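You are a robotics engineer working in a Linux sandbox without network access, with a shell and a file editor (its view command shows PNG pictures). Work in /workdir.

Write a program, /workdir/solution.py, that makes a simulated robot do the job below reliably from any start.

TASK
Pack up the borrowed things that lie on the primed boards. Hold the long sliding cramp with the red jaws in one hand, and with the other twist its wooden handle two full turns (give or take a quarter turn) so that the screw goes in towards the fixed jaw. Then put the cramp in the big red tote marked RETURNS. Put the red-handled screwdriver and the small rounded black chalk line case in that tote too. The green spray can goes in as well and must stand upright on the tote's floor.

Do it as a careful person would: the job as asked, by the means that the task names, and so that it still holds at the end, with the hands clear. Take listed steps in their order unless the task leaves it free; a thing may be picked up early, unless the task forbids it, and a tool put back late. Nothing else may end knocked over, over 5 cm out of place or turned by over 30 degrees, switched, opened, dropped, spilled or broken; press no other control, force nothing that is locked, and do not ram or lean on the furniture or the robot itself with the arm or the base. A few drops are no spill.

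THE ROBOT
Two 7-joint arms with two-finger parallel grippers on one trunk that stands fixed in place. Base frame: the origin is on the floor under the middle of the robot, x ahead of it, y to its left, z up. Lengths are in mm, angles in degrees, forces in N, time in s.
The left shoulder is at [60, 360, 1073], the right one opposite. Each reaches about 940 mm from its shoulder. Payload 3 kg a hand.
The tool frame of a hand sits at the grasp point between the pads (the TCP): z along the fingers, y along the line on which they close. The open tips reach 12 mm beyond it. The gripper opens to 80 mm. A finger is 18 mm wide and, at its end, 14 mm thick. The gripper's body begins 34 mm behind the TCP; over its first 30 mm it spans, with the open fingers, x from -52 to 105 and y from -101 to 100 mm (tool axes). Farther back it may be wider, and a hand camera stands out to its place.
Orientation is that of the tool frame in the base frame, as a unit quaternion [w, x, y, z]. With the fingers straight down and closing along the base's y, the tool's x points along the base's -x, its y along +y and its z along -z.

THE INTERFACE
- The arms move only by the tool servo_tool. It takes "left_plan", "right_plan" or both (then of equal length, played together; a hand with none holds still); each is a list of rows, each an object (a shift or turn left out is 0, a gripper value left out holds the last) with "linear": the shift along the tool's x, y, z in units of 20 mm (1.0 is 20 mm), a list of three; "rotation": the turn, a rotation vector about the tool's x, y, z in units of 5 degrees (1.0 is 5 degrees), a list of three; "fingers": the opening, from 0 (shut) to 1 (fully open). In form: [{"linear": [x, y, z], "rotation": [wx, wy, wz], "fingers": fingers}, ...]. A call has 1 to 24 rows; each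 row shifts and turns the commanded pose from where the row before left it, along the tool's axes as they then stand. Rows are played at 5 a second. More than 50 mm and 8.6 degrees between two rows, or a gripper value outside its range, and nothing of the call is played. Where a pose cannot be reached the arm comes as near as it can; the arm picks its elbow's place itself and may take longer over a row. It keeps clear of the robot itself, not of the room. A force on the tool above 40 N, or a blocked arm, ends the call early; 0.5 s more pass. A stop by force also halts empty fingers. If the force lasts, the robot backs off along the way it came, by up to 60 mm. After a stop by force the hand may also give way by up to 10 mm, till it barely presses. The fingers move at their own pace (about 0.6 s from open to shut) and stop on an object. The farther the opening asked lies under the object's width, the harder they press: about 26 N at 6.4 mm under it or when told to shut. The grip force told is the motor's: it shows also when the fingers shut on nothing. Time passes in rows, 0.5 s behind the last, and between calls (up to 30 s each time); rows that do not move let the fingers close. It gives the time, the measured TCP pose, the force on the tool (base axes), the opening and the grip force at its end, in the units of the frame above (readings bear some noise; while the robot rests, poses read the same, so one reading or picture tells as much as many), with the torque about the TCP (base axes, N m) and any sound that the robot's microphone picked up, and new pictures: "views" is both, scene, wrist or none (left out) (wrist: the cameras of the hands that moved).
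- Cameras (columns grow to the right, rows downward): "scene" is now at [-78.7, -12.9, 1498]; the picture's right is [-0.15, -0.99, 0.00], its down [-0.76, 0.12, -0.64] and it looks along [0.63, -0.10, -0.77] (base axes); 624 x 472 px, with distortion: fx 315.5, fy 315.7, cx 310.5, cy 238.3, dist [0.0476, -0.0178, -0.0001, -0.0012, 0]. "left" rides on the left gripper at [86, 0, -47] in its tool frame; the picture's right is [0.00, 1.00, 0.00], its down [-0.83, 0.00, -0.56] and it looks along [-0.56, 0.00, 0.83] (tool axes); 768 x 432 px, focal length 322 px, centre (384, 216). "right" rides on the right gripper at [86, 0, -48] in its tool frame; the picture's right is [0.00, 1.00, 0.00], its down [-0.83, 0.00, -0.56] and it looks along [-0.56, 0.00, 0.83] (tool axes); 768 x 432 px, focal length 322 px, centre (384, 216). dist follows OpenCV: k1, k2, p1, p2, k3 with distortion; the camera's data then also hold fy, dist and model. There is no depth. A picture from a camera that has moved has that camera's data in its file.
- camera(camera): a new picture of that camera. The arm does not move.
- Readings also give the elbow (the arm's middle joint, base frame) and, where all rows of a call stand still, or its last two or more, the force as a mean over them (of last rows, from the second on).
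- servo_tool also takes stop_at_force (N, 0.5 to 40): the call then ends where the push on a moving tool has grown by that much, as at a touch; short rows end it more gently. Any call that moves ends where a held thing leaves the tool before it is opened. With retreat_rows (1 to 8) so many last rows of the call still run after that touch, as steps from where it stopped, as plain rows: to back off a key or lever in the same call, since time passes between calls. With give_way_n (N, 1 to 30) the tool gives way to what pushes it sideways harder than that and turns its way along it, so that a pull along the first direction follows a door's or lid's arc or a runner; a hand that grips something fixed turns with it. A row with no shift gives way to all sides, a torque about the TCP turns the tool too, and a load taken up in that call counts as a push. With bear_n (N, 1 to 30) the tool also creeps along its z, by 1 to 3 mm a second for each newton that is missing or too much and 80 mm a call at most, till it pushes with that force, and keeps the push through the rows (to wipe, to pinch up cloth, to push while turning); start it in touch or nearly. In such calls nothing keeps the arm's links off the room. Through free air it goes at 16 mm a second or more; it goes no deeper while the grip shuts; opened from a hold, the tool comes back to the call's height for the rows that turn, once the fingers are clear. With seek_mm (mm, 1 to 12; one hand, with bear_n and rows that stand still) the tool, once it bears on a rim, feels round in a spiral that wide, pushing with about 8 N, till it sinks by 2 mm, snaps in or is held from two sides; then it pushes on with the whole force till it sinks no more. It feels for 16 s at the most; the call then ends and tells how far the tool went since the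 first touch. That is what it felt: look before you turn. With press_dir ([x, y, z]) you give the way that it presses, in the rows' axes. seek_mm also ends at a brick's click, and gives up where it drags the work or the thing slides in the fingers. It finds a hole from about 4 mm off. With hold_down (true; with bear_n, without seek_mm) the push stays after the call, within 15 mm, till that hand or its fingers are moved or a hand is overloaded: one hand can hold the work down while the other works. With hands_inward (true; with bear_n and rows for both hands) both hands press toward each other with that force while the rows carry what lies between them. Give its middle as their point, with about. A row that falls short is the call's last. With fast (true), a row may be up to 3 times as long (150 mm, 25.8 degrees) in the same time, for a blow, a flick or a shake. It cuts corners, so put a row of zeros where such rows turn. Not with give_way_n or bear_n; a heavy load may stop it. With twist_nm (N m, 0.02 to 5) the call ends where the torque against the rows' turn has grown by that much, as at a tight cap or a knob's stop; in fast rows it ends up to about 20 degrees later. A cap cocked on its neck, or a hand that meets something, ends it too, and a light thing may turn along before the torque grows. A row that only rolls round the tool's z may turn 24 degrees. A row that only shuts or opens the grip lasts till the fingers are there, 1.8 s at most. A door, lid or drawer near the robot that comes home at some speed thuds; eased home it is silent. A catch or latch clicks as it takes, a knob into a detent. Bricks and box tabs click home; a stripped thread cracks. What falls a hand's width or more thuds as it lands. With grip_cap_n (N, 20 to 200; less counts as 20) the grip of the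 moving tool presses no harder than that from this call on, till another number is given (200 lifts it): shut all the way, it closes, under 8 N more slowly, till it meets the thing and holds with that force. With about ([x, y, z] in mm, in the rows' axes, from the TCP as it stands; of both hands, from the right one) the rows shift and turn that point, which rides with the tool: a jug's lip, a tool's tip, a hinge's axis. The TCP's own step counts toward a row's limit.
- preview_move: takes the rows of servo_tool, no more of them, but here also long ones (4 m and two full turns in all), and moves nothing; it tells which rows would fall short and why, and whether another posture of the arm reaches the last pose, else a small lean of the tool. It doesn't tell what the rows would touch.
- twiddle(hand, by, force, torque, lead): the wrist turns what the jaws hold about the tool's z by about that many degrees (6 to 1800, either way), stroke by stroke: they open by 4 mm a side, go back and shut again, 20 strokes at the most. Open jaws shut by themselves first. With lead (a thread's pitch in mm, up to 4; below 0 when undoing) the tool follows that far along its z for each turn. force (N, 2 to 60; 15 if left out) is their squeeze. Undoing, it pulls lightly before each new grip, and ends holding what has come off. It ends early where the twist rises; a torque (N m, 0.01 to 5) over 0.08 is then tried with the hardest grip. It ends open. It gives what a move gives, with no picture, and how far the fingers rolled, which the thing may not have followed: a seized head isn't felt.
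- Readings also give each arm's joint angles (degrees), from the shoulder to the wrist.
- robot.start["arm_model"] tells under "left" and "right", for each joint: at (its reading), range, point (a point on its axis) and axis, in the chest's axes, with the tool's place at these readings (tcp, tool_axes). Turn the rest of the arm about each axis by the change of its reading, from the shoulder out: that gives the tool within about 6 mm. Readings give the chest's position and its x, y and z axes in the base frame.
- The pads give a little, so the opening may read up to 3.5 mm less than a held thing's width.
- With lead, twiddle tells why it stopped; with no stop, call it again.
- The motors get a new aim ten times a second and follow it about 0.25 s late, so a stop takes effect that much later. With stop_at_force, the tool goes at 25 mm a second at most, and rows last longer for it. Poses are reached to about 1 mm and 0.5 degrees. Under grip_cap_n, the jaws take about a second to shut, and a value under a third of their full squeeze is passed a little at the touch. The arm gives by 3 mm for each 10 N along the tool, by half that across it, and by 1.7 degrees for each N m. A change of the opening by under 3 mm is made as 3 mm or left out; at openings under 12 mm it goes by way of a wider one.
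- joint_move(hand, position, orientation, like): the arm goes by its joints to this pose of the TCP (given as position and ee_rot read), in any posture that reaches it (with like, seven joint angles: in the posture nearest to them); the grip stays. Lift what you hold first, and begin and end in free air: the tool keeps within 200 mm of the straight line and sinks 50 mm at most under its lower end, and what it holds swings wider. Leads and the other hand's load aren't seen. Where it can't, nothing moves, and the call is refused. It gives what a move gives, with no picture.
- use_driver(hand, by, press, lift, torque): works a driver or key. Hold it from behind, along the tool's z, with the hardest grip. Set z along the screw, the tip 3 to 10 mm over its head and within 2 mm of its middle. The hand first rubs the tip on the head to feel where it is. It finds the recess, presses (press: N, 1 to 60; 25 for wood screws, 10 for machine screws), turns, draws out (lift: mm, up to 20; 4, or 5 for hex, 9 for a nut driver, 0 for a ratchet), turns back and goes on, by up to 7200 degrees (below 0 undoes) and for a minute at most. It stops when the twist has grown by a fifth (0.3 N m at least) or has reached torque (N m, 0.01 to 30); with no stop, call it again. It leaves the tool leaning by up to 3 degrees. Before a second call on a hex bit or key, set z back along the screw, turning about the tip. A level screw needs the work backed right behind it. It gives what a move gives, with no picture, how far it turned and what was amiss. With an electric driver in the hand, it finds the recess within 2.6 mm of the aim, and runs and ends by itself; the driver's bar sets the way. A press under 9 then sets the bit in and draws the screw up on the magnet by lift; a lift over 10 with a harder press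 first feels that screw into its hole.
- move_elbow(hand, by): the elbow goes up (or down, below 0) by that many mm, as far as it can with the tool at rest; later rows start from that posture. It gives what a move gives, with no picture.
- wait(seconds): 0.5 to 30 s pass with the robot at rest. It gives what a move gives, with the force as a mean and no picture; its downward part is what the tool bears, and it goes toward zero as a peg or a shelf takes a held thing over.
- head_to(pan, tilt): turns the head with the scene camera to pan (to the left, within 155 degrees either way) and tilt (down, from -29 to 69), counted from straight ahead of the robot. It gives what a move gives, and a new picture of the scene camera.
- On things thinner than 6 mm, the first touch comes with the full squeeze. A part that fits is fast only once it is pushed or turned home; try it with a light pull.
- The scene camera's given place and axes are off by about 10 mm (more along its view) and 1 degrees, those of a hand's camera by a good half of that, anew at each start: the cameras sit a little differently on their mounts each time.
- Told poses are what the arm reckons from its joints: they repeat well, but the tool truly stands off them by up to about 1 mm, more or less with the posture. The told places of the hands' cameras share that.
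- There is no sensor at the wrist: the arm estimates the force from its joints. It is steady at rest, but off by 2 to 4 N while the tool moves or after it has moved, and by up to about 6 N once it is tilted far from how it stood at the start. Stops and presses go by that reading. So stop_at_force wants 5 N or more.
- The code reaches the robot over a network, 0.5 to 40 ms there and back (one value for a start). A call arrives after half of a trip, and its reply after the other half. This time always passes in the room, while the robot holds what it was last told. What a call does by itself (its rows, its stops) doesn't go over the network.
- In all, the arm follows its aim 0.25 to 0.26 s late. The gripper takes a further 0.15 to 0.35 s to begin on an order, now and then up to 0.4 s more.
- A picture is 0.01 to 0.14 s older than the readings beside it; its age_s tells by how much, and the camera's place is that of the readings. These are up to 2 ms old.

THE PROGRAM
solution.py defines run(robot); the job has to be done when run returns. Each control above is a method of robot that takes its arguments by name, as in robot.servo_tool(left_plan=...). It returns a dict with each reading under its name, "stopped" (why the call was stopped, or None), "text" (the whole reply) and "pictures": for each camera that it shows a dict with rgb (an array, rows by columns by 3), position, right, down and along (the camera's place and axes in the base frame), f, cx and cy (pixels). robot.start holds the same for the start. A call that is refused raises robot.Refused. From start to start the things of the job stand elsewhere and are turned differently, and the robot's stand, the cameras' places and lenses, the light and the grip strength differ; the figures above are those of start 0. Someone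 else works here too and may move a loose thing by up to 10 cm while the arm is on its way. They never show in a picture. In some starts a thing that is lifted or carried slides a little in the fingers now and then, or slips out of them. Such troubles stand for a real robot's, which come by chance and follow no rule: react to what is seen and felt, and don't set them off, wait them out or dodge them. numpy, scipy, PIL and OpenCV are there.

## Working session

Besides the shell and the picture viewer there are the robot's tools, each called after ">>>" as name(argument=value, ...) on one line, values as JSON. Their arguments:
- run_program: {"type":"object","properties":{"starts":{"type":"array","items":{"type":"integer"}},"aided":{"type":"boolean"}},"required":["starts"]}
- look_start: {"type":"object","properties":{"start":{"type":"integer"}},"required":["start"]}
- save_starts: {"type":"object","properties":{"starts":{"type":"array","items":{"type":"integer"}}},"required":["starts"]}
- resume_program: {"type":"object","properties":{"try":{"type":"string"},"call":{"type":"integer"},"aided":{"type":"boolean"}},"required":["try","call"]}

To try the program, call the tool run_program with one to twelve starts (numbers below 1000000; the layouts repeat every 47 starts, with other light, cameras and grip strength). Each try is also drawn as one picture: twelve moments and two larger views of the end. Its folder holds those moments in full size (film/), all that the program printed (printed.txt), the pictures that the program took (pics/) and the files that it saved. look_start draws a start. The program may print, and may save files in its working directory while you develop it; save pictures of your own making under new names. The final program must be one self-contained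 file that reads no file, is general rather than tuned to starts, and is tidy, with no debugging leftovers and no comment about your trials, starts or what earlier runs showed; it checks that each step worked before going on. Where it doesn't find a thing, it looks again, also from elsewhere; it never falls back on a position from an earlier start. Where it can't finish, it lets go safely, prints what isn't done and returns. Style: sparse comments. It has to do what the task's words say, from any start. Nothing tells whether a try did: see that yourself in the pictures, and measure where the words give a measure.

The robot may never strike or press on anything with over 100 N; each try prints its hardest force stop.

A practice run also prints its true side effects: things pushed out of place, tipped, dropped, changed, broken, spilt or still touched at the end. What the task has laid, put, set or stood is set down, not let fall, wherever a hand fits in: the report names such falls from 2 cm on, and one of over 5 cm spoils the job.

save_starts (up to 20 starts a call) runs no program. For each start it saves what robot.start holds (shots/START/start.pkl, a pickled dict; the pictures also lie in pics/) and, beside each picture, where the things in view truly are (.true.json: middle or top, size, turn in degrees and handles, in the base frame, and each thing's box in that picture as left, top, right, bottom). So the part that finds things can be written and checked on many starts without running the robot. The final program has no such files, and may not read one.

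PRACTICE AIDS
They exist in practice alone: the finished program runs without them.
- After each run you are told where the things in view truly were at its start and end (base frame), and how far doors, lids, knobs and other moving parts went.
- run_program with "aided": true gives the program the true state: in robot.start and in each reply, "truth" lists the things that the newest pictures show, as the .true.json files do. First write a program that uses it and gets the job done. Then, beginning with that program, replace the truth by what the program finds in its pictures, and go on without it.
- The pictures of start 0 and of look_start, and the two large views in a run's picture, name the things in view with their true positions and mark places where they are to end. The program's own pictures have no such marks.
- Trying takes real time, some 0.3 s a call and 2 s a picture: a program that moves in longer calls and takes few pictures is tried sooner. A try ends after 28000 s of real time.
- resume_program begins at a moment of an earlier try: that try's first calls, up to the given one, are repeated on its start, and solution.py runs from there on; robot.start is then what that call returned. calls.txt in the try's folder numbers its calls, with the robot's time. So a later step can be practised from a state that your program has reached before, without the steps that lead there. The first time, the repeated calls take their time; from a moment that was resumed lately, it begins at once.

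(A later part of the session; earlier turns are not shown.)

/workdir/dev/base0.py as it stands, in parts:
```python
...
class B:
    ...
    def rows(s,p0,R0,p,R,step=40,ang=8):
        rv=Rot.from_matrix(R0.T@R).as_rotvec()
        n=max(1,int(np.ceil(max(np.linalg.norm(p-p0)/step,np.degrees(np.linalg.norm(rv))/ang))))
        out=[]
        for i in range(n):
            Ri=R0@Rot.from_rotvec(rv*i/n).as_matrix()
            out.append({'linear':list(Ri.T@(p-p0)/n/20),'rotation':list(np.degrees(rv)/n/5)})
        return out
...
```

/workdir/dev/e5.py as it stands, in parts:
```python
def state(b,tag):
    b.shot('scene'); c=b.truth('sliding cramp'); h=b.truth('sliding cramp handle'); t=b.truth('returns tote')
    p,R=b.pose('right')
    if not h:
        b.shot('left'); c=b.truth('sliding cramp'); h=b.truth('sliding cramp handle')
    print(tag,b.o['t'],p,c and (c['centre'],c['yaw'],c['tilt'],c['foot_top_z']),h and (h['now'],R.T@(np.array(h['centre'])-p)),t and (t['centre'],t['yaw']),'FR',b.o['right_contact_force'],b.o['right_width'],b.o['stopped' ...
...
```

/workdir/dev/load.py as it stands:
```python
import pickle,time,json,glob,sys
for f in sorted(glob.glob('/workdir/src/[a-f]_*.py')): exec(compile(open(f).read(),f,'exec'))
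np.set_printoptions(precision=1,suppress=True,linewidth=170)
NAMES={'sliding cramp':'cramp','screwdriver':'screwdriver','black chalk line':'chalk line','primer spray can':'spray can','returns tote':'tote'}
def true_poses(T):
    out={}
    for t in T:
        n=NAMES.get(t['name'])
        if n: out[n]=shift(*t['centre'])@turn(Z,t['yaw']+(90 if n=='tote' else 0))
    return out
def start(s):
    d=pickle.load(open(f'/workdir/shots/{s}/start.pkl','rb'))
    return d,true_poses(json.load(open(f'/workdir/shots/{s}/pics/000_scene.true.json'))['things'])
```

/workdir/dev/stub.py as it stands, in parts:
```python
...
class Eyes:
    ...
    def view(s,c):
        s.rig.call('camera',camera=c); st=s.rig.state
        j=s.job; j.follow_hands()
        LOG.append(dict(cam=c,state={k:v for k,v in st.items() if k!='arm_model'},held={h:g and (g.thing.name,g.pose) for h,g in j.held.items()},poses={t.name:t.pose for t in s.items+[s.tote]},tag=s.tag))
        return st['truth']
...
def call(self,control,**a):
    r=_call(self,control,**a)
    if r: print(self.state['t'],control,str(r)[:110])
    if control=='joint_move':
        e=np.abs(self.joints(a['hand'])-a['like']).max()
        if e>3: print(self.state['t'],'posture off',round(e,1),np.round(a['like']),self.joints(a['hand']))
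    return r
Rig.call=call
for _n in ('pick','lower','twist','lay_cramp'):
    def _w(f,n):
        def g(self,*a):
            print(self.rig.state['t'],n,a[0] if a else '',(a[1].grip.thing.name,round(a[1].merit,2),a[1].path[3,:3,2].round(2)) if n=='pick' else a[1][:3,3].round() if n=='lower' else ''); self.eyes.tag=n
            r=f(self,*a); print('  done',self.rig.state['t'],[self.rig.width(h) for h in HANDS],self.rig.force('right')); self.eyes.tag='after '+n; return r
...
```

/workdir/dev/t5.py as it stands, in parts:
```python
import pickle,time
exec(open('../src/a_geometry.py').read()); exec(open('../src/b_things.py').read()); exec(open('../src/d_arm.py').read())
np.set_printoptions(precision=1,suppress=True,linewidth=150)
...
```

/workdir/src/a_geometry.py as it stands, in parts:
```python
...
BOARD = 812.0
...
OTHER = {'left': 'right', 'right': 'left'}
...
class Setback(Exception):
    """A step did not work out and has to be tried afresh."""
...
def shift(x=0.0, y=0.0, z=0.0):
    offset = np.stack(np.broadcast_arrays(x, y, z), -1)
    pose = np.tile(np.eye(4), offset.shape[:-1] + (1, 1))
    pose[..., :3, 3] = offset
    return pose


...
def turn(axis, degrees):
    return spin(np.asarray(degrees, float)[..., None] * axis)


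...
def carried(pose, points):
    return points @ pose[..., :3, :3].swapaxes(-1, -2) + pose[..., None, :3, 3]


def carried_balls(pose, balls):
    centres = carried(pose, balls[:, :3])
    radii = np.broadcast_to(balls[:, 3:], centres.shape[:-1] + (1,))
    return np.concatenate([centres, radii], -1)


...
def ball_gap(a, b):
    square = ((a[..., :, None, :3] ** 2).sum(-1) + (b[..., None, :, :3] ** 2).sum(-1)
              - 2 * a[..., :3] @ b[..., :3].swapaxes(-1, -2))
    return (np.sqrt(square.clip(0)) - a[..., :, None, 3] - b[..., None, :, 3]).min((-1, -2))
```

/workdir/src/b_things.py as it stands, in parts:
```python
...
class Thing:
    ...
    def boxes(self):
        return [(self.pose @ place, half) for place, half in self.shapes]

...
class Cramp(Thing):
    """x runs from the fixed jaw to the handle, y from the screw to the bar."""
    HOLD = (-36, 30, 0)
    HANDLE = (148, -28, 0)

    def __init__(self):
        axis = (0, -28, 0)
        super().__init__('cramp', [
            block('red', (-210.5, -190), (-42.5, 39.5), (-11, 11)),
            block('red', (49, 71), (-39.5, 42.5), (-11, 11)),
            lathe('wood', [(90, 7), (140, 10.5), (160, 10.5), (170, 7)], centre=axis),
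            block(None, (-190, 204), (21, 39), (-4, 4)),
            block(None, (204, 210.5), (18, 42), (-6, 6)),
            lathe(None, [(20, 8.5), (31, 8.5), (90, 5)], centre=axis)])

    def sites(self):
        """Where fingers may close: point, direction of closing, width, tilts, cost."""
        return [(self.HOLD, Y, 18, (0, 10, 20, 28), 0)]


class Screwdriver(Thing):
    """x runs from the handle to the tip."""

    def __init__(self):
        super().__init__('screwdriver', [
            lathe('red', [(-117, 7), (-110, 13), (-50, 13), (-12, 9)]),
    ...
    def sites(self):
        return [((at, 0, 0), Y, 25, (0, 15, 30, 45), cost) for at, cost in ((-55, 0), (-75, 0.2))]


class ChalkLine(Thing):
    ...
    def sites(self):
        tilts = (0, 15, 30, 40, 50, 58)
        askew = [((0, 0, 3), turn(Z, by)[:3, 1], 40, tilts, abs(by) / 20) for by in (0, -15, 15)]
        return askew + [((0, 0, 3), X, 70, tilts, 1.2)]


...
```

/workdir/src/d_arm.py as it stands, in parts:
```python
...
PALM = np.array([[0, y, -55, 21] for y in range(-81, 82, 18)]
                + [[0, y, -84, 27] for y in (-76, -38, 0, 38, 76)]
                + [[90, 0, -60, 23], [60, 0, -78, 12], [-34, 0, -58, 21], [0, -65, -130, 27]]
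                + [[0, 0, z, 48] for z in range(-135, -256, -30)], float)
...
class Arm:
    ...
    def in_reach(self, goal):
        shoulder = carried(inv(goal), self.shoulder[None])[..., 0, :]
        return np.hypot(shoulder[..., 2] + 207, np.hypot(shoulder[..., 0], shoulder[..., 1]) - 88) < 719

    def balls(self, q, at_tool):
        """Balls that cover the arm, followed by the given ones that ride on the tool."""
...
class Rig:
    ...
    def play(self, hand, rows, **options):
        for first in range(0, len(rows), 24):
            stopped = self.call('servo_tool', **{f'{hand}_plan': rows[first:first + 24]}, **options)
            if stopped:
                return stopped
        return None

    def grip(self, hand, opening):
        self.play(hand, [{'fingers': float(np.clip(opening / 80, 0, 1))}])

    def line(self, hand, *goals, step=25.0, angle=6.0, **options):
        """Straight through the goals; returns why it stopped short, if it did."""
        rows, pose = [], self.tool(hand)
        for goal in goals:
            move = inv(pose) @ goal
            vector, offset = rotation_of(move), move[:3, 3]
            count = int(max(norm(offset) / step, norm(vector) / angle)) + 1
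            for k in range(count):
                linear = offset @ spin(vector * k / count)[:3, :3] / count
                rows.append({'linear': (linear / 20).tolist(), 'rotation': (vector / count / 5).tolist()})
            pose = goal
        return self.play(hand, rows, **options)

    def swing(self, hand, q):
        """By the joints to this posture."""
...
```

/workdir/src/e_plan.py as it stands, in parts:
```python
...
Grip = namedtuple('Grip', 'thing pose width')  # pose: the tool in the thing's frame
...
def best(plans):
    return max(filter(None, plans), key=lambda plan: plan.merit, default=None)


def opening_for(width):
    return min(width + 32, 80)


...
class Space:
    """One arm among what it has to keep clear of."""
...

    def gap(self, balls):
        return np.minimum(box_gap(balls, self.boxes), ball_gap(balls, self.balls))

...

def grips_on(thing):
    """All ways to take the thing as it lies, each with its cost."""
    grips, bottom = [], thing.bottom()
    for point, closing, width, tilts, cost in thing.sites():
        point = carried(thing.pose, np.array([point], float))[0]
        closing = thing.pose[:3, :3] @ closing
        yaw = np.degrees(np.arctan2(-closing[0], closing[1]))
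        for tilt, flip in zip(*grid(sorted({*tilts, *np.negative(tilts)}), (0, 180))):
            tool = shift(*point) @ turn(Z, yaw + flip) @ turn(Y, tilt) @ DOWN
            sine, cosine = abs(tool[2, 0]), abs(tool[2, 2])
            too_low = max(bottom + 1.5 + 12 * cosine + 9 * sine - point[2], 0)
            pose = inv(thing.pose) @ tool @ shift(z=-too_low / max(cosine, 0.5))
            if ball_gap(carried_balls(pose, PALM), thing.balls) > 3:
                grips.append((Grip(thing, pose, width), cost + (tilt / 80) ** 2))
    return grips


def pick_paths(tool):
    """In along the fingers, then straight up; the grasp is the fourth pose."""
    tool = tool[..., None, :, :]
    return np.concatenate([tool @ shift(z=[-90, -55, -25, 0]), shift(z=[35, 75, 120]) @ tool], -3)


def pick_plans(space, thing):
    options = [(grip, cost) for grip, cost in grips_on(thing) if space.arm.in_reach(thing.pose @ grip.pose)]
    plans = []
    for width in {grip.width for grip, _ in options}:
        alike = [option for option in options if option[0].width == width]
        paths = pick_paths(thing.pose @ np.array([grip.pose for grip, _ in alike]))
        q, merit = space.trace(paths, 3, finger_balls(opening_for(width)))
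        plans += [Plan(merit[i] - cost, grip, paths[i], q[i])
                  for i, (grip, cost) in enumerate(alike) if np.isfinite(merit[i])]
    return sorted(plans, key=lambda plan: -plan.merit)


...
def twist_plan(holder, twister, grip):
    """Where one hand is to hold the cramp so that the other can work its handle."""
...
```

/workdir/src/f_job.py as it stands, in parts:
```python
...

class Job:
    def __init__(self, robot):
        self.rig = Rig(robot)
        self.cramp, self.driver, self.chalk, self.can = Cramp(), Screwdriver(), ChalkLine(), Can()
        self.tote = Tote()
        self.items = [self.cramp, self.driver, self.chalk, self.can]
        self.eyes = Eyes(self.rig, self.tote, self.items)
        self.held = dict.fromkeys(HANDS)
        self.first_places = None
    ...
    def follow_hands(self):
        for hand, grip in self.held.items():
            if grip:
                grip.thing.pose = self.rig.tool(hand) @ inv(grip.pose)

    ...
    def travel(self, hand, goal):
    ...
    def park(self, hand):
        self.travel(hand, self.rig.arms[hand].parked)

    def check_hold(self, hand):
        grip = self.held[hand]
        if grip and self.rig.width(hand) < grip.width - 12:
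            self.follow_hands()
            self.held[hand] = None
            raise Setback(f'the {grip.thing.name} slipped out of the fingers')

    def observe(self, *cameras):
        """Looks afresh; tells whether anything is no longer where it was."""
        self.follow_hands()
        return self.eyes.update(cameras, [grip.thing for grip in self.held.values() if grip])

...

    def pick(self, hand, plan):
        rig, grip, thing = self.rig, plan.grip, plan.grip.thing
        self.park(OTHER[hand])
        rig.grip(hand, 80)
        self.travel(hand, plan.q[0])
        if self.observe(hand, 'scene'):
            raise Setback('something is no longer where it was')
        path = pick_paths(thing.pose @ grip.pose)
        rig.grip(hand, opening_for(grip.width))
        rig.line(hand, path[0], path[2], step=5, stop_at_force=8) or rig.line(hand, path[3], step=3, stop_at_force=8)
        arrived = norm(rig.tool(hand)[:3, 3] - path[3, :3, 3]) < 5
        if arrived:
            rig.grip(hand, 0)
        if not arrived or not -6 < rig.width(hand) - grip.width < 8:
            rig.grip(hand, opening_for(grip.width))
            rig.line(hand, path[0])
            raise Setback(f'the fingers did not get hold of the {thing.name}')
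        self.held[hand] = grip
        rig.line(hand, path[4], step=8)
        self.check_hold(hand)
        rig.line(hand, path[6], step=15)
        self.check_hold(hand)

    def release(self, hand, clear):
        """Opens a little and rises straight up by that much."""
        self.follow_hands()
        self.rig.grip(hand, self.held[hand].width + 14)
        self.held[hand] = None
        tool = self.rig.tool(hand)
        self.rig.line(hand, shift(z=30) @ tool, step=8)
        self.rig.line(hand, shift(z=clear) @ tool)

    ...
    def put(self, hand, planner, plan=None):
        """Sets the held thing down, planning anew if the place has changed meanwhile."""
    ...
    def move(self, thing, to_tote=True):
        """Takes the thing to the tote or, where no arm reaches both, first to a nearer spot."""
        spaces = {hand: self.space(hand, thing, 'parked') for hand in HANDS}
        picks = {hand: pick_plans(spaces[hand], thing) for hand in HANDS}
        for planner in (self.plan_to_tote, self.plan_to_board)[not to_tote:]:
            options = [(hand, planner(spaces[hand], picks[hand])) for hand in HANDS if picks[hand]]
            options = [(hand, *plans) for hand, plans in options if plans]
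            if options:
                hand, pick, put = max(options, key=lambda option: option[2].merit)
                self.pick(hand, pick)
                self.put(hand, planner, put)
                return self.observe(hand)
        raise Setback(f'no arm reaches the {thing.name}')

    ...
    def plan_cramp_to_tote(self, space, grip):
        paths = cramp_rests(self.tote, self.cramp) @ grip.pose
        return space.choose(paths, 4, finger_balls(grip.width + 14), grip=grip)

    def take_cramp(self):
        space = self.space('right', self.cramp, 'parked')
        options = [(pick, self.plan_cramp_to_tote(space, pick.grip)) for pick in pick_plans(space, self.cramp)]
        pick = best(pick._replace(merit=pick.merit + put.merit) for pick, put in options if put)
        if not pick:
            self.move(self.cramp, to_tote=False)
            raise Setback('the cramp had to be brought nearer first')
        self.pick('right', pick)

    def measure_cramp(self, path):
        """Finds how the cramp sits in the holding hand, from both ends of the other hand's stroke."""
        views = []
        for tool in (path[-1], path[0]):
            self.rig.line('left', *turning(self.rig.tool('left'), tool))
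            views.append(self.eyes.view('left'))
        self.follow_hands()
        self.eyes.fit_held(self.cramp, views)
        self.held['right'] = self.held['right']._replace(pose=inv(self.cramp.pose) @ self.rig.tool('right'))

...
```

```bash
cd /workdir/src; python3 - <<'EOF'
s=open('b_things.py').read()
s=s.replace('''    HOLD = (-36, 30, 0)
''','''    HOLD = (-36, 30, -4)
    ENDS = ((-168, (160, 0, -10.5)), (185, (-210, 0, -11)))  # where to lift, and what then stays down
''')
s=s.replace('''        return [(self.HOLD, Y, 18, (0, 10, 20, 28), 0)]
''','''        return [(self.HOLD, Y, 18, (0, 10, 20, 28), 0)]

    def tipped(self, pivot, height):
        """The pose, tipped about the pivot until the point of balance is that high."""
        rise = max(height - carried(self.pose, np.array([self.HOLD]))[0, 2], 0)
        angle = np.degrees(rise / (pivot[0] - self.HOLD[0]))
        return self.pose @ shift(*pivot) @ turn(Y, angle) @ inv(shift(*pivot))
''')
s=s.replace("((0, 0, 3), turn(Z, by)","((0, 0, 0), turn(Z, by)").replace("((0, 0, 3), X, 70","((0, 0, 0), X, 70")
open('b_things.py','w').write(s)
s=open('e_plan.py').read()
s=s.replace('''def grips_on(thing):
    """All ways to take the thing as it lies, each with its cost."""
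    grips, bottom = [], thing.bottom()
    for point, closing, width, tilts, cost in thing.sites():
        point = carried(thing.pose, np.array([point], float))[0]
        closing = thing.pose[:3, :3] @ closing''','''def grips_on(thing, pose, sites):
    """All ways to take the thing at that pose, each with its cost."""
    grips, bottom = [], thing.bottom()
    for point, closing, width, tilts, cost in sites:
        point = carried(pose, np.array([point], float))[0]
        closing = pose[:3, :3] @ closing''')
s=s.replace("bottom + 1.5 + 12","bottom + 0.5 + 12")
s=s.replace('''            pose = inv(thing.pose) @ tool @ shift(z=-too_low / max(cosine, 0.5))
            if ball_gap(carried_balls(pose, PALM), thing.balls) > 3:
                grips.append((Grip(thing, pose, width), cost + (tilt / 80) ** 2))''','''            grip = Grip(thing, inv(pose) @ tool @ shift(z=-too_low / max(cosine, 0.5)), width)
            if ball_gap(carried_balls(grip.pose, PALM), thing.balls) > 3:
                grips.append((grip, cost + (tilt / 80) ** 2))''')
s=s.replace('''def pick_plans(space, thing):
    options = [(grip, cost) for grip, cost in grips_on(thing) if space.arm.in_reach(thing.pose @ grip.pose)]''','''def pick_plans(space, thing, pose=None, sites=None):
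    pose = thing.pose if pose is None else pose
    options = [(grip, cost) for grip, cost in grips_on(thing, pose, sites or thing.sites())
               if space.arm.in_reach(pose @ grip.pose)]''')
s=s.replace("paths = pick_paths(thing.pose @ np.array(","paths = pick_paths(pose @ np.array(")
open('e_plan.py','w').write(s)
s=open('f_job.py').read()
a=s.index("    def pick(self, hand, plan):"); b=s.index("    def release(")
s=s[:a]+'''    def close_on(self, hand, plan):
        """Goes to the thing, looks at it once more and shuts the fingers on it."""
        rig, grip, thing = self.rig, plan.grip, plan.grip.thing
        rig.grip(hand, 80)
        self.travel(hand, plan.q[0])
        if self.observe(hand, 'scene'):
            raise Setback('something is no longer where it was')
        path = pick_paths(thing.pose @ grip.pose)
        (rig.line(hand, path[0], path[2], step=10, opening=opening_for(grip.width), stop_at_force=8)
         or rig.line(hand, path[3], step=3, stop_at_force=6))
        grip = grip._replace(pose=inv(thing.pose) @ rig.tool(hand))
        arrived = norm(rig.tool(hand)[:3, 3] - path[3, :3, 3]) < 11
        if arrived:
            rig.grip(hand, 0)
        if not arrived or not -6 < rig.width(hand) - grip.width < 8:
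            rig.grip(hand, opening_for(grip.width))
            rig.line(hand, path[0])
            raise Setback(f'the fingers did not get hold of the {thing.name}')
        self.held[hand] = grip

    def lift(self, hand):
        tool = self.rig.tool(hand)
        for height, step in ((35, 8), (120, 20)):
            self.rig.line(hand, shift(z=height) @ tool, step=step)
            self.check_hold(hand)

'''+s[b:]
s=s.replace("                self.pick(hand, pick)\n","                self.park(OTHER[hand])\n                self.close_on(hand, pick)\n                self.lift(hand)\n")
a=s.index("    def take_cramp(self):"); b=s.index("    def measure_cramp(")
s=s[:a]+'''    def plan_cramp_pick(self, space, pose):
        options = [(pick, self.plan_cramp_to_tote(space, pick.grip)) for pick in pick_plans(space, self.cramp, pose)]
        return best(pick._replace(merit=pick.merit + put.merit) for pick, put in options if put)

    def take_cramp(self):
        """On the board the bar reaches only the finger tips, so the left hand raises one end for a deep grip."""
        rig, cramp = self.rig, self.cramp
        lifter, options = self.space('left', cramp, 'parked'), []
        for along, pivot in cramp.ENDS:
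            tipped = cramp.tipped(pivot, BOARD + RAISE)
            for raising in pick_plans(lifter, cramp, sites=[((along, 30, -2), Y, 18, (0, 15, 30), 0)])[:4]:
                space = self.space('right', cramp, None)
                space.balls = np.vstack([space.balls, *lifter.arm.balls(raising.q[[0, 4]], PALM)])
                pick = self.plan_cramp_pick(space, tipped)
                if pick:
                    options.append((raising.merit + pick.merit, raising, tipped, pick))
        if not options:
            pick = self.plan_cramp_pick(self.space('right', cramp, 'parked'), cramp.pose)
            if not pick:
                self.move(cramp, to_tote=False)
                raise Setback('the cramp had to be brought nearer first')
            self.park('left')
            self.close_on('right', pick)
            return self.lift('right')
        _, raising, tipped, pick = max(options, key=lambda option: option[0])
        motion = inv(raising.path[3] @ inv(raising.grip.pose)) @ tipped
        self.park('right')
        self.close_on('left', raising)
        rig.line('left', cramp.pose @ motion @ self.held['left'].pose, step=6)
        self.check_hold('left')
        self.close_on('right', pick)
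        self.held['left'] = None
        rig.grip('left', 34)
        rig.line('left', rig.tool('left') @ shift(z=-90))
        self.park('left')
        self.lift('right')

'''+s[b:]
s=s.replace("class Job:","RAISE = 18\n\n\nclass Job:")
open('f_job.py','w').write(s)
s=open('d_arm.py').read()
s=s.replace("def line(self, hand, *goals, step=25.0, angle=6.0, **options):","def line(self, hand, *goals, step=30.0, angle=7.6, opening=None, **options):")
s=s.replace("""            pose = goal
        return self.play""","""            pose = goal
        if opening is not None:
            rows[0]['fingers'] = opening / 80
        return self.play""")
s=s.replace("""        self.play(hand, [{'fingers': float(np.clip(opening / 80, 0, 1))}])""","""        if not opening or abs(opening - self.width(hand)) > 2:
            self.play(hand, [{'fingers': min(opening / 80, 1.0)}])""")
open('d_arm.py','w').write(s)
EOF
cat > ../dev/t8.py <<'EOF'
exec(open('/workdir/dev/load.py').read())
class FR:
    class Refused(Exception): pass
    def __init__(s,d): s.start=d
class Eyes:
    def __init__(s,*a): pass
class Stop(Exception): pass
def tilt(T): return round(np.degrees(np.arctan2(-T[0,2],-T[2,2])))
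for s in map(int,sys.argv[1:]):
    d,P=start(s); j=Job(FR(d))
    for t in j.items+[j.tote]: t.pose=P[t.name]
    if P['cramp'][2,3]<822: j.cramp.pose=j.cramp.pose@turn(Y,-2.2)
    out=[]; j.park=lambda h:0; j.lift=lambda h:0; j.check_hold=lambda h:0; j.rig.line=lambda *a,**k:0; j.rig.grip=lambda *a,**k:0
    def co(h,p): out.append((h,p.grip.pose[:3,3],tilt(p.grip.pose),int(np.sign(p.grip.pose[0,0])),round(float(p.merit),2))); j.held[h]=p.grip
    j.close_on=co; t0=time.time(); j.take_cramp(); print(s,*out,round(time.time()-t0,1))
EOF
python3 ../dev/t8.py 0 1 2 3 6 11 13 16 17 23 27 28 30 33 34 35 36 44 | sed 's/array//g'
```

```text
0 ('left', ([-168. ,   30. ,    1.5]), 0, -1, 1.69) ('right', ([-36.,  30.,  -4.]), 7, 1, 3.42) 0.7
1 ('left', ([-167.9,   30. ,   -0.1]), 2, -1, 1.4) ('right', ([-36.,  30.,  -4.]), 8, 1, 3.55) 0.7
2 ('left', ([-169.5,   30. ,    3.4]), -15, -1, 1.94) ('right', ([-36.,  30.,  -4.]), 7, 1, 3.57) 0.9
3 ('left', ([-169.5,   30. ,    3.4]), -15, -1, 1.87) ('right', ([-36.,  30.,  -4.]), 7, 1, 3.5) 0.7
6 ('left', ([188.7,  30. ,   4.4]), 30, -1, 1.78) ('right', ([-36.,  30.,  -4.]), 24, -1, 3.71) 1.3
11 ('right', ([-31.6,  30. ,   4.3]), 28, -1, 3.6) 0.7
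13 ('right', ([-35.5,  30. ,  -2.9]), 22, -1, 3.38) 0.6
16 ('left', ([188.7,  30. ,   4.4]), 30, -1, 1.81) ('right', ([-36.,  30.,  -4.]), 24, -1, 3.69) 1.4
17 ('right', ([-31.6,  30. ,   4.3]), 28, -1, 3.7) 0.7
23 ('right', ([-34.8,  30. ,   2.9]), 10, 1, 3.81) 1.0
27 ('right', ([-36. ,  30. ,   1.5]), 0, 1, 3.24) 0.7
28 ('right', ([-35.5,  30. ,  -2.9]), 22, -1, 2.97) 0.3
30 ('left', ([188.7,  30. ,   4.4]), 30, -1, 1.78) ('right', ([-36.,  30.,  -4.]), 24, -1, 3.7) 1.5
33 ('left', ([185. ,  30. ,   1.5]), 0, 1, 1.77) ('right', ([-36.,  30.,  -4.]), 4, 1, 3.47) 1.1
34 ('left', ([-168.9,   30. ,    1.8]), -13, -1, 1.33) ('right', ([-36.,  30.,  -4.]), 26, -1, 2.84) 0.7
35 ('right', ([-34.8,  30. ,   2.9]), 10, 1, 3.69) 0.7
36 ('right', ([-35.5,  30. ,  -2.9]), 22, -1, 3.69) 0.6
44 ('right', ([-35.5,  30. ,  -2.9]), 22, -1, 3.38) 0.7
```

```bash
cd /workdir/src; sed -i 's/(0, 15, 30), 0)\])\[:4\]:/(0, 15, 30, 42), 0)]):/' f_job.py; sed -i 's/ENDS = ((-168,/ENDS = ((-174,/; s/(185, (-210/(188, (-210/' b_things.py; python3 ../dev/t8.py $(seq 0 46) | sed 's/array//g' | awk '{print}' | cut -c1-150 | sed 's/  */ /g' | grep -v "left.*right" ; python3 ../dev/t8.py 1 11 13 17 23 27 28 34 | sed 's/array//g'
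```

```text
11 ('right', ([-31.6, 30. , 4.3]), 28, -1, 3.6) 0.8
15 ('right', ([-36. , 30. , -3.8]), 12, -1, 3.35) 0.5
17 ('right', ([-31.6, 30. , 4.3]), 28, -1, 3.7) 0.7
35 ('right', ([-34.8, 30. , 2.9]), 10, 1, 3.69) 0.6
36 ('right', ([-35.5, 30. , -2.9]), 22, -1, 3.69) 0.8
44 ('right', ([-35.5, 30. , -2.9]), 22, -1, 3.38) 0.9
1 ('left', ([-173.9,   30. ,    0.1]), 2, -1, 1.4) ('right', ([-36.,  30.,  -4.]), 8, 1, 3.55) 1.3
11 ('right', ([-31.6,  30. ,   4.3]), 28, -1, 3.6) 0.8
13 ('left', ([-174.9,   30. ,    2.1]), -13, -1, 1.37) ('right', ([-36.,  30.,  -4.]), 26, -1, 3.1) 1.0
17 ('right', ([-31.6,  30. ,   4.3]), 28, -1, 3.7) 0.7
23 ('left', ([-175.5,   30. ,    3.4]), -15, -1, 1.11) ('right', ([-36.,  30.,  -4.]), 7, 1, 3.74) 1.1
27 ('left', ([-174. ,   30. ,    1.5]), 0, -1, 1.41) ('right', ([-36.,  30.,  -4.]), 7, 1, 3.22) 1.0
28 ('left', ([-173.9,   30. ,    0.1]), 2, -1, 1.48) ('right', ([-36.,  30.,  -4.]), 26, -1, 3.1) 0.4
34 ('left', ([-178.3,   30. ,    3.2]), -40, 1, 1.09) ('right', ([-36.,  30.,  -4.]), 26, -1, 3.23) 1.3
```

```bash
cd /workdir/dev; cat > t9.py <<'EOF'
exec(open('/workdir/dev/t8.py').read().split('for s in map')[0])
for s in map(int,sys.argv[1:]):
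    d,P=start(s); j=Job(FR(d)); cramp=j.cramp
    for t in j.items+[j.tote]: t.pose=P[t.name]
    if P['cramp'][2,3]<822: j.cramp.pose=j.cramp.pose@turn(Y,-2.2)
    lifter=j.space('left',cramp,'parked')
    for along,pivot in cramp.ENDS:
        tipped=cramp.tipped(pivot,BOARD+RAISE)
        L=pick_plans(lifter, cramp, sites=[((along, 30, -2), Y, 18, (0, 15, 30,42), 0)])
        sp=j.space('right',cramp,None)
        H=[p for p in pick_plans(sp,cramp,tipped) if j.plan_cramp_to_tote(sp,p.grip)]
        print(s,along,'lifters',[(tilt(p.grip.pose),int(np.sign(p.grip.pose[0,0]))) for p in L],'holders',[(tilt(p.grip.pose),int(np.sign(p.grip.pose[0,0]))) for p in H])
        if L and H: print(np.array([[ball_gap(lifter.arm.balls(l.q[3],PALM),sp.arm.balls(h.q[3],PALM)) for h in H] for l in L]).max())
EOF
python3 t9.py 11 15 17 35 36 44
```

```text
11 -174 lifters [(0, 1), (15, 1), (15, -1), (30, -1), (0, -1), (-15, 1)] holders [(25, -1), (17, -1), (7, -1), (-3, -1), (-3, 1), (7, 1)]
-10.809712463135185
11 188 lifters [(-30, 1)] holders [(24, -1), (14, -1), (4, -1), (4, 1)]
-2.157710308548374
15 -174 lifters [] holders [(8, -1), (18, -1), (26, -1)]
15 188 lifters [(-13, -1), (-13, 1), (2, -1), (-28, 1), (2, 1)] holders [(7, -1), (17, -1)]
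-64.96465293200131
17 -174 lifters [(30, -1), (15, -1)] holders [(7, -1), (17, -1), (25, -1)]
-11.014145287666494
17 188 lifters [(0, -1), (-15, -1), (-30, 1)] holders [(14, -1), (24, -1), (4, -1)]
-36.105694027988434
35 -174 lifters [(30, -1), (15, -1)] holders [(7, 1), (7, -1), (17, -1), (25, -1)]
12.745147787622258
35 188 lifters [(0, -1), (-15, -1)] holders [(14, -1), (4, -1), (24, -1)]
-22.036549859263573
36 -174 lifters [(-28, 1), (-13, 1), (2, -1), (-13, -1), (2, 1), (17, -1), (-40, 1)] holders [(8, -1), (18, -1), (26, -1)]
21.363067710231945
36 188 lifters [] holders [(17, -1), (7, -1)]
44 -174 lifters [(32, -1), (17, -1)] holders [(8, -1), (18, -1), (26, -1)]
-20.350930165322808
44 188 lifters [(2, -1), (-13, -1), (17, -1), (-13, 1), (-28, 1), (2, 1)] holders [(17, -1), (7, -1)]
7.492387853002384
```

```bash
cd /workdir/src; python3 - <<'EOF'
s=open('e_plan.py').read()
s=s.replace("bottom + 0.5 + 12","bottom - 0.5 + 12")
s=s.replace('''    def gap(self, balls):''','''    def beside(self, arm, q):
        """The same, with the other arm in these postures as well."""
        return Space(self.arm, self.boxes[:-1], np.vstack([self.balls, *arm.balls(q, PALM)]))

    def gap(self, balls):''')
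open('e_plan.py','w').write(s)
s=open('f_job.py').read()
a=s.index("        lifter, options = self.space('left', cramp, 'parked'), []"); b=s.index("        if not options:\n            pick = self.plan_cramp_pick")
s=s[:a]+'''        left, right = self.space('left', cramp, None), self.space('right', cramp, None)
        options = []
        for along, pivot in cramp.ENDS:
            tipped = cramp.tipped(pivot, BOARD + RAISE)
            sites = [((along, 30, -2), Y, 18, (0, 15, 30, 42), 0)]
            raisings = pick_plans(left, cramp, sites=sites)
            for pick in self.plan_cramp_picks(right, tipped)[:4]:
                raisings += pick_plans(left.beside(right.arm, pick.q[3:4]), cramp, sites=sites)[:2]
            for raising in raisings:
                picks = self.plan_cramp_picks(right.beside(left.arm, raising.q[[0, 3]]), tipped)
                options += [(raising.merit + pick.merit, raising, tipped, pick) for pick in picks]
'''+s[b:]
s=s.replace("pick = self.plan_cramp_pick(self.space('right', cramp, 'parked'), cramp.pose)","pick = best(self.plan_cramp_picks(self.space('right', cramp, 'parked'), cramp.pose))")
s=s.replace('''    def plan_cramp_pick(self, space, pose):
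        options = [(pick, self.plan_cramp_to_tote(space, pick.grip)) for pick in pick_plans(space, self.cramp, pose)]
        return best(pick._replace(merit=pick.merit + put.merit) for pick, put in options if put)
''','''    def plan_cramp_picks(self, space, pose):
        """The picks whose grip also serves for laying the cramp in the tote."""
        alone = self.space('right', self.cramp, 'parked')
        options = [(pick, self.plan_cramp_to_tote(alone, pick.grip)) for pick in pick_plans(space, self.cramp, pose)]
        return [pick._replace(merit=pick.merit + put.merit) for pick, put in options if put]
''')
open('f_job.py','w').write(s)
EOF
python3 ../dev/t8.py 1 11 15 17 35 36 44 23 27 34 | sed 's/array//g'
```

```text
1 ('left', ([-174. ,   30. ,   -0.9]), 2, -1, 1.41) ('right', ([-36.,  30.,  -4.]), 8, 1, 3.55) 3.2
11 ('right', ([-32.1,  30. ,   3.3]), 28, -1, 3.6) 1.7
15 ('right', ([-36.,  30.,  -4.]), 12, -1, 3.35) 1.2
17 ('right', ([-32.1,  30. ,   3.3]), 28, -1, 3.7) 1.5
35 ('right', ([-35. ,  30. ,   1.9]), 10, 1, 3.68) 1.5
36 ('right', ([-35.9,  30. ,  -3.8]), 22, -1, 3.68) 1.5
44 ('right', ([-35.9,  30. ,  -3.8]), 22, -1, 3.37) 1.5
23 ('left', ([-175.2,   30. ,    2.4]), -15, -1, 1.11) ('right', ([-36.,  30.,  -4.]), 7, 1, 3.86) 2.5
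27 ('left', ([-174. ,   30. ,    0.5]), 0, -1, 1.41) ('right', ([-36.,  30.,  -4.]), 7, 1, 3.22) 2.9
34 ('left', ([-174. ,   30. ,   -0.9]), 2, -1, 1.35) ('right', ([-36.,  30.,  -4.]), 26, -1, 2.93) 2.4
```

```bash
cd /workdir/src; cat > ../dev/x2.py <<'EOF'
import time
np.set_printoptions(precision=1,suppress=True,linewidth=170)
def run(robot):
    t0=time.time(); j=Job(robot); e=j.eyes; e.job=j; rig=j.rig
    upd=e.update; e.update=lambda cams,held: upd(['scene'],held)
    for c in ('scene','left','right'): upd([c],[])
    j.first_places = np.array([thing.pose[:2, 3] for thing in j.items])
    def st(tag):
        T=e.view('scene'); T=T['things'] if isinstance(T,dict) else T; o=''
        j.follow_hands(); tool=rig.tool('right')
        for x in T:
            if x['name'] in('sliding cramp','sliding cramp handle'): o+=str(carried(inv(tool),np.array([x['centre']]))[0])
        print(tag,rig.state['t'],rig.width('right'),o,'g',(-100*tool[2,:3]).round())
    try:
        j.take_cramp(); print('grip',j.held['right'].pose[:3,3],(j.held['right'].pose[:3,2]*100)); st('lifted')
        G=j.held['right'].pose
        sw=rig.swing
        def swing(h,q):
            r=sw(h,q); st('sw'); return r
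        rig.swing=swing
        tw=twist_plan(j.space('right', other=None), j.space('left', j.cramp, None), j.held['right'])
        j.travel('right',tw.q[0]); rig.call('wait',seconds=8); st('wait')
        p=j.plan_cramp_to_tote(j.space('right'),j.held['right']); j.travel('right',p.q[0])
        rig.line('right',p.path[1]); st('in'); rig.line('right',p.path[0]); st('out')
    except Setback as s: print(s); st('end')
    print('real',round(time.time()-t0),'began',time.strftime('%H:%M:%S',time.gmtime(t0)))
EOF
sed -i "s/for _n in ('pick',/for _n in ('close_on',/; s/if n=='pick' else/if n=='close_on' else/; s/if e>3: print/if e>20: print/" ../dev/stub.py
cat a_*.py b_*.py d_*.py e_*.py f_*.py ../dev/stub.py ../dev/x2.py > ../solution.py
```

```text
(no output)
```

>>> run_program(starts=[1,15,44,6], aided=true)

```text
start 1: the program ran to its end; ended at 74 s after 46 calls; force stops 0; side effects: sliding cramp1 is still touched; picture: runs/015_start1/film.png
truly, at the start (base frame, mm): sliding cramp middle [400.0, 121.0, 821.0], turned -90.0 degrees; sliding cramp handle middle [372.0, -10.0, 826.0], turned to 0.0 degrees (shut 0.0, open 2880.0); returns tote middle [680.0, -260.0, 912.0], turned -90.0 degrees; screwdriver middle [645.0, 48.0, 824.0], turned -175.0 degrees; black chalk line middle [806.0, 158.0, 834.0], turned 17.0 degrees; primer spray can middle [886.0, 6.0, 902.0], turned -161.0 degrees; tote top [680.0, -260.0, 816.0], turned -90.0 degrees
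truly, at the end (base frame, mm): sliding cramp middle [658.0, -271.0, 1163.0], turned -145.0 degrees; sliding cramp handle middle [550.0, -313.0, 1229.0], turned to 0.0 degrees (shut 0.0, open 2880.0); returns tote middle [680.0, -260.0, 912.0], turned -90.0 degrees; screwdriver middle [645.0, 48.0, 824.0], turned -175.0 degrees; black chalk line middle [806.0, 158.0, 834.0], turned 17.0 degrees; primer spray can middle [886.0, 6.0, 902.0], turned -161.0 degrees; sliding cramp pad middle [609.0, -271.0, 1186.0], slid to 0.0 (shut 0.0, open 16.0); sliding cramp jaw middle [615.0, -301.0, 1194.0], slid to 0.4 (shut 0.0, open 205.0); primed board middle [860.0, -250.0, 797.0], turned -90.0 degrees; primed board middle [870.0, -255.0, 768.0], turned -90.0 degrees
truly, parts that move: sliding cramp handle turns from 0 (shut) to 2880 (open) degrees: 0 at the start, 0 to 0 on the way, 0 at the end; sliding cramp jaw slides from 0 (shut) to 205 (open) mm: -0 at the start, -0 to 0.4 on the way, 0.4 at the end; sliding cramp pad slides from 0 (shut) to 16 (open) mm: 0 at the start, 0 to 0 on the way, 0 at the end
5.6 close_on left ('cramp', np.float64(1.4), array([-0., -0., -1.]))
  done 18.4 [79.9, 17.8] [0.7 0.1 0.9]
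19.9 close_on right ('cramp', np.float64(3.56), array([-0. ,  0.2, -1. ]))
  done 33.3 [17.8, 17.8] [-0.7 -0.2  0.8]
grip [-36.3  29.3  -4.1] [-13.5  -0.1 -99.1]
lifted 46.0 17.8 [36.2 29.9 -8. ][164.9  58.3 -26.1] g [18.  0. 98.]
sw 50.5 17.8 [36.3 29.8 -7.2][165.5  58.  -26.3] g [ 1. 12. 99.]
sw 52.4 17.8 [35.6 30.2 -7.2] g [-11. -41.  91.]
sw 54.5 17.8 [36.  30.2 -7.5][165.6  58.  -26.7] g [ 11. -59.  80.]
wait 63.0 17.8 [35.8 30.4 -7.6][165.5  57.6 -26.1] g [ 11. -59.  80.]
sw 67.1 17.8 [36.3 29.2 -7.1] g [-21. -37.  91.]
sw 68.9 17.8 [35.6 30.1 -7. ][165.   57.6 -25.1] g [-33.  -9.  94.]
sw 70.6 17.8 [36.4 29.8 -7. ][165.9  57.9 -24.9] g [-38.   0.  92.]
in 72.0 17.8 [36.  30.2 -6.2][165.4  57.8 -24.2] g [-37.  -0.  93.]
out 73.4 17.8 [35.9 29.6 -6.4][164.9  58.  -24.7] g [-38.  -0.  93.]
real 224 began 08:25:01

start 15: the program ran to its end; ended at 46 s after 30 calls; force stops 0; side effects: sliding cramp1 is still touched; picture: runs/015_start15/film.png
truly, at the start (base frame, mm): sliding cramp middle [400.0, 221.0, 821.0], turned -90.0 degrees; sliding cramp handle middle [372.0, 90.0, 826.0], turned to 0.0 degrees (shut 0.0, open 2880.0); returns tote middle [680.0, -160.0, 912.0], turned -90.0 degrees; screwdriver middle [504.0, 284.0, 824.0], turned -75.0 degrees; black chalk line middle [628.0, 115.0, 834.0], turned -118.0 degrees; primer spray can middle [760.0, 101.0, 902.0], turned 86.0 degrees; tote top [680.0, -160.0, 816.0], turned -90.0 degrees
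truly, at the end (base frame, mm): sliding cramp middle [659.0, -170.0, 1165.0], turned -144.0 degrees; sliding cramp handle middle [552.0, -213.0, 1232.0], turned to 0.0 degrees (shut 0.0, open 2880.0); returns tote middle [680.0, -160.0, 912.0], turned -90.0 degrees; screwdriver middle [504.0, 284.0, 824.0], turned -75.0 degrees; black chalk line middle [628.0, 115.0, 834.0], turned -118.0 degrees; primer spray can middle [760.0, 101.0, 902.0], turned 86.0 degrees; sliding cramp jaw middle [617.0, -200.0, 1196.0], slid to 0.2 (shut 0.0, open 205.0); sliding cramp pad middle [610.0, -171.0, 1188.0], slid to 0.0 (shut 0.0, open 16.0); primed board middle [860.0, -150.0, 797.0], turned -90.0 degrees; primed board middle [870.0, -155.0, 768.0], turned -90.0 degrees
truly, parts that move: sliding cramp handle turns from 0 (shut) to 2880 (open) degrees: 0 at the start, 0 to 0 on the way, 0 at the end; sliding cramp jaw slides from 0 (shut) to 205 (open) mm: -0 at the start, -0 to 0.2 on the way, 0.2 at the end; sliding cramp pad slides from 0 (shut) to 16 (open) mm: 0 at the start, 0 to 0 on the way, 0 at the end
3.2 close_on right ('cramp', np.float64(3.35), array([-0. ,  0.2, -1. ]))
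16.3 servo_tool stopped in row 8 (right hand): the force on the tool changed by as much as was asked; the commanded pose now l
  done 17.6 [17.8, 80.0] [ 0.5 -0.9  0.8]
grip [-34.2  30.3   4.6] [-20.6   0.3 -97.8]
lifted 20.6 17.8 [-34.4 -30.   -2.7][-162.6  -58.3  -30. ] g [-17.   0.  99.]
sw 24.8 17.8 [-34.9 -30.7  -2.3][-162.6  -58.1  -29.6] g [-36.  27.  89.]
sw 26.7 17.8 [-35.7 -30.6  -1.6][-164.2  -57.4  -29.9] g [-39.   2.  92.]
sw 29.0 17.8 [-36.6 -29.3  -1.8][-164.1  -57.   -30.1] g [-20.  26.  95.]
wait 37.5 17.8 [-36.4 -29.3  -2. ][-164.2  -56.8  -29.4] g [-20.  26.  95.]
sw 40.2 17.9 [-36.1 -30.9  -1.6][-163.7  -57.9  -28.6] g [-19. -25.  95.]
sw 42.9 17.9 [-35.1 -30.4  -0.4][-162.2  -58.6  -29.2] g [30. -1. 95.]
in 44.4 17.9 [-35.1 -30.9  -1.3][-162.   -58.7  -29.2] g [31. -0. 95.]
out 45.8 17.9 [-35.1 -30.2  -1.1][-162.3  -58.7  -29.1] g [32. -0. 95.]
real 129 began 08:25:04

start 44: the program ran to its end; ended at 39 s after 29 calls; force stops 0; side effects: sliding cramp1 is still touched; picture: runs/015_start44/film.png
truly, at the start (base frame, mm): sliding cramp middle [377.0, 129.0, 821.0], turned -64.0 degrees; sliding cramp handle middle [409.0, -1.0, 826.0], turned to 0.0 degrees (shut 0.0, open 2880.0); returns tote middle [730.0, -260.0, 912.0], turned -90.0 degrees; screwdriver middle [587.0, 157.0, 824.0], turned -71.0 degrees; black chalk line middle [756.0, 81.0, 834.0], turned 139.0 degrees; primer spray can middle [910.0, 225.0, 902.0], turned -80.0 degrees; tote top [730.0, -260.0, 816.0], turned -90.0 degrees
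truly, at the end (base frame, mm): sliding cramp middle [751.0, -249.0, 1157.0], turned 35.0 degrees; sliding cramp handle middle [858.0, -208.0, 1226.0], turned to 0.0 degrees (shut 0.0, open 2880.0); returns tote middle [730.0, -260.0, 912.0], turned -90.0 degrees; screwdriver middle [587.0, 157.0, 824.0], turned -71.0 degrees; black chalk line middle [756.0, 81.0, 834.0], turned 139.0 degrees; primer spray can middle [910.0, 225.0, 902.0], turned -80.0 degrees; sliding cramp jaw middle [793.0, -220.0, 1189.0], slid to 0.4 (shut 0.0, open 205.0); primed board middle [910.0, -250.0, 797.0], turned -90.0 degrees; primed board middle [920.0, -255.0, 768.0], turned -90.0 degrees
truly, parts that move: sliding cramp handle turns from 0 (shut) to 2880 (open) degrees: 0 at the start, 0 to 0 on the way, 0 at the end; sliding cramp jaw slides from 0 (shut) to 205 (open) mm: -0 at the start, -0 to 0.4 on the way, 0.4 at the end; sliding cramp pad slides from 0 (shut) to 16 (open) mm: 0 at the start, 0 to 0 on the way, 0 at the end
4.3 close_on right ('cramp', np.float64(3.38), array([-0.1,  0.3, -0.9]))
13.4 servo_tool stopped in row 8 (right hand): the force on the tool changed by as much as was asked; the commanded pose now l
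  done 14.7 [17.8, 80.1] [ 0.  -1.   0.6]
grip [-32.8  30.4   6.5] [-37.4   0.1 -92.7]
lifted 17.7 17.8 [-32.4 -30.4  -5.8][-153.   -58.3  -55.2] g [-34.   0.  94.]
sw 20.1 17.8 [-32.4 -30.3  -5.7][-152.7  -58.8  -55.4] g [-14.   1.  99.]
sw 22.1 17.8 [-32.9 -30.7  -3. ][-153.3  -58.3  -52.3] g [-35.  33.  88.]
wait 30.6 17.8 [-32.9 -30.   -3.2][-153.2  -59.1  -52.2] g [-35.  33.  87.]
sw 34.2 17.8 [-33.7 -30.5  -3.2][-153.4  -59.4  -53.2] g [ 9. 33. 94.]
sw 35.2 17.8 [-33.1 -30.   -3.4][-153.4  -58.3  -52.8] g [15. 13. 98.]
sw 36.4 17.6 [-32.3 -29.9   1.7][-151.5  -59.4  -48.6] g [14.  0. 99.]
in 37.7 17.6 [-32.2 -30.6   2.1][-151.4  -58.9  -50.2] g [14. -0. 99.]
out 39.0 17.6 [-32.2 -29.6   2.1][-151.5  -58.9  -50.9] g [14. -0. 99.]
real 111 began 08:25:01

start 6: the program ran to its end; ended at 20 s after 13 calls; force stops 0; side effects: sliding cramp1 is still touched; picture: runs/015_start6/film.png
truly, at the start (base frame, mm): sliding cramp middle [353.0, 174.0, 823.0], turned 56.0 degrees; sliding cramp handle middle [449.0, 266.0, 823.0], turned to 0.0 degrees (shut 0.0, open 2880.0); returns tote middle [680.0, -210.0, 912.0], turned -90.0 degrees; screwdriver middle [561.0, 166.0, 825.0], turned -95.0 degrees; black chalk line middle [840.0, 136.0, 834.0], turned 164.0 degrees; primer spray can middle [702.0, 199.0, 902.0], turned 50.0 degrees; tote top [680.0, -210.0, 816.0], turned -90.0 degrees
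truly, at the end (base frame, mm): sliding cramp middle [352.0, 173.0, 836.0], turned 56.0 degrees; sliding cramp handle middle [448.0, 265.0, 844.0], turned to 0.0 degrees (shut 0.0, open 2880.0); returns tote middle [680.0, -210.0, 912.0], turned -90.0 degrees; screwdriver middle [566.0, 166.0, 824.0], turned -96.0 degrees; black chalk line middle [840.0, 136.0, 834.0], turned 164.0 degrees; primer spray can middle [702.0, 199.0, 902.0], turned 50.0 degrees; tote top [680.0, -210.0, 816.0], turned -90.0 degrees; sliding cramp jaw middle [386.0, 223.0, 840.0], slid to 0.0 (shut 0.0, open 205.0); sliding cramp pad middle [401.0, 196.0, 839.0], slid to 0.0 (shut 0.0, open 16.0); pine bearer middle [640.0, 310.0, 727.0], turned -90.0 degrees
truly, parts that move: sliding cramp handle turns from 0 (shut) to 2880 (open) degrees: 0 at the start, 0 to 0 on the way, 0 at the end; sliding cramp jaw slides from 0 (shut) to 205 (open) mm: 0 at the start, 0 to 0 on the way, 0 at the end; sliding cramp pad slides from 0 (shut) to 16 (open) mm: 0 at the start, 0 to 0 on the way, 0 at the end
6.5 close_on left ('cramp', np.float64(1.78), array([-0.3, -0.4, -0.9]))
  done 15.6 [79.9, 18.0] [ 0.6 -1.1 -0.8]
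17.1 close_on right ('cramp', np.float64(3.71), array([-0.2, -0.3, -0.9]))
joint_move was refused: it found no way there; nothing moved
end 19.9 79.9 [ 39.7 407.6 351.2][-88.4 443.4 344.7] g [  1.  -2. 100.]
real 58 began 08:25:03
```

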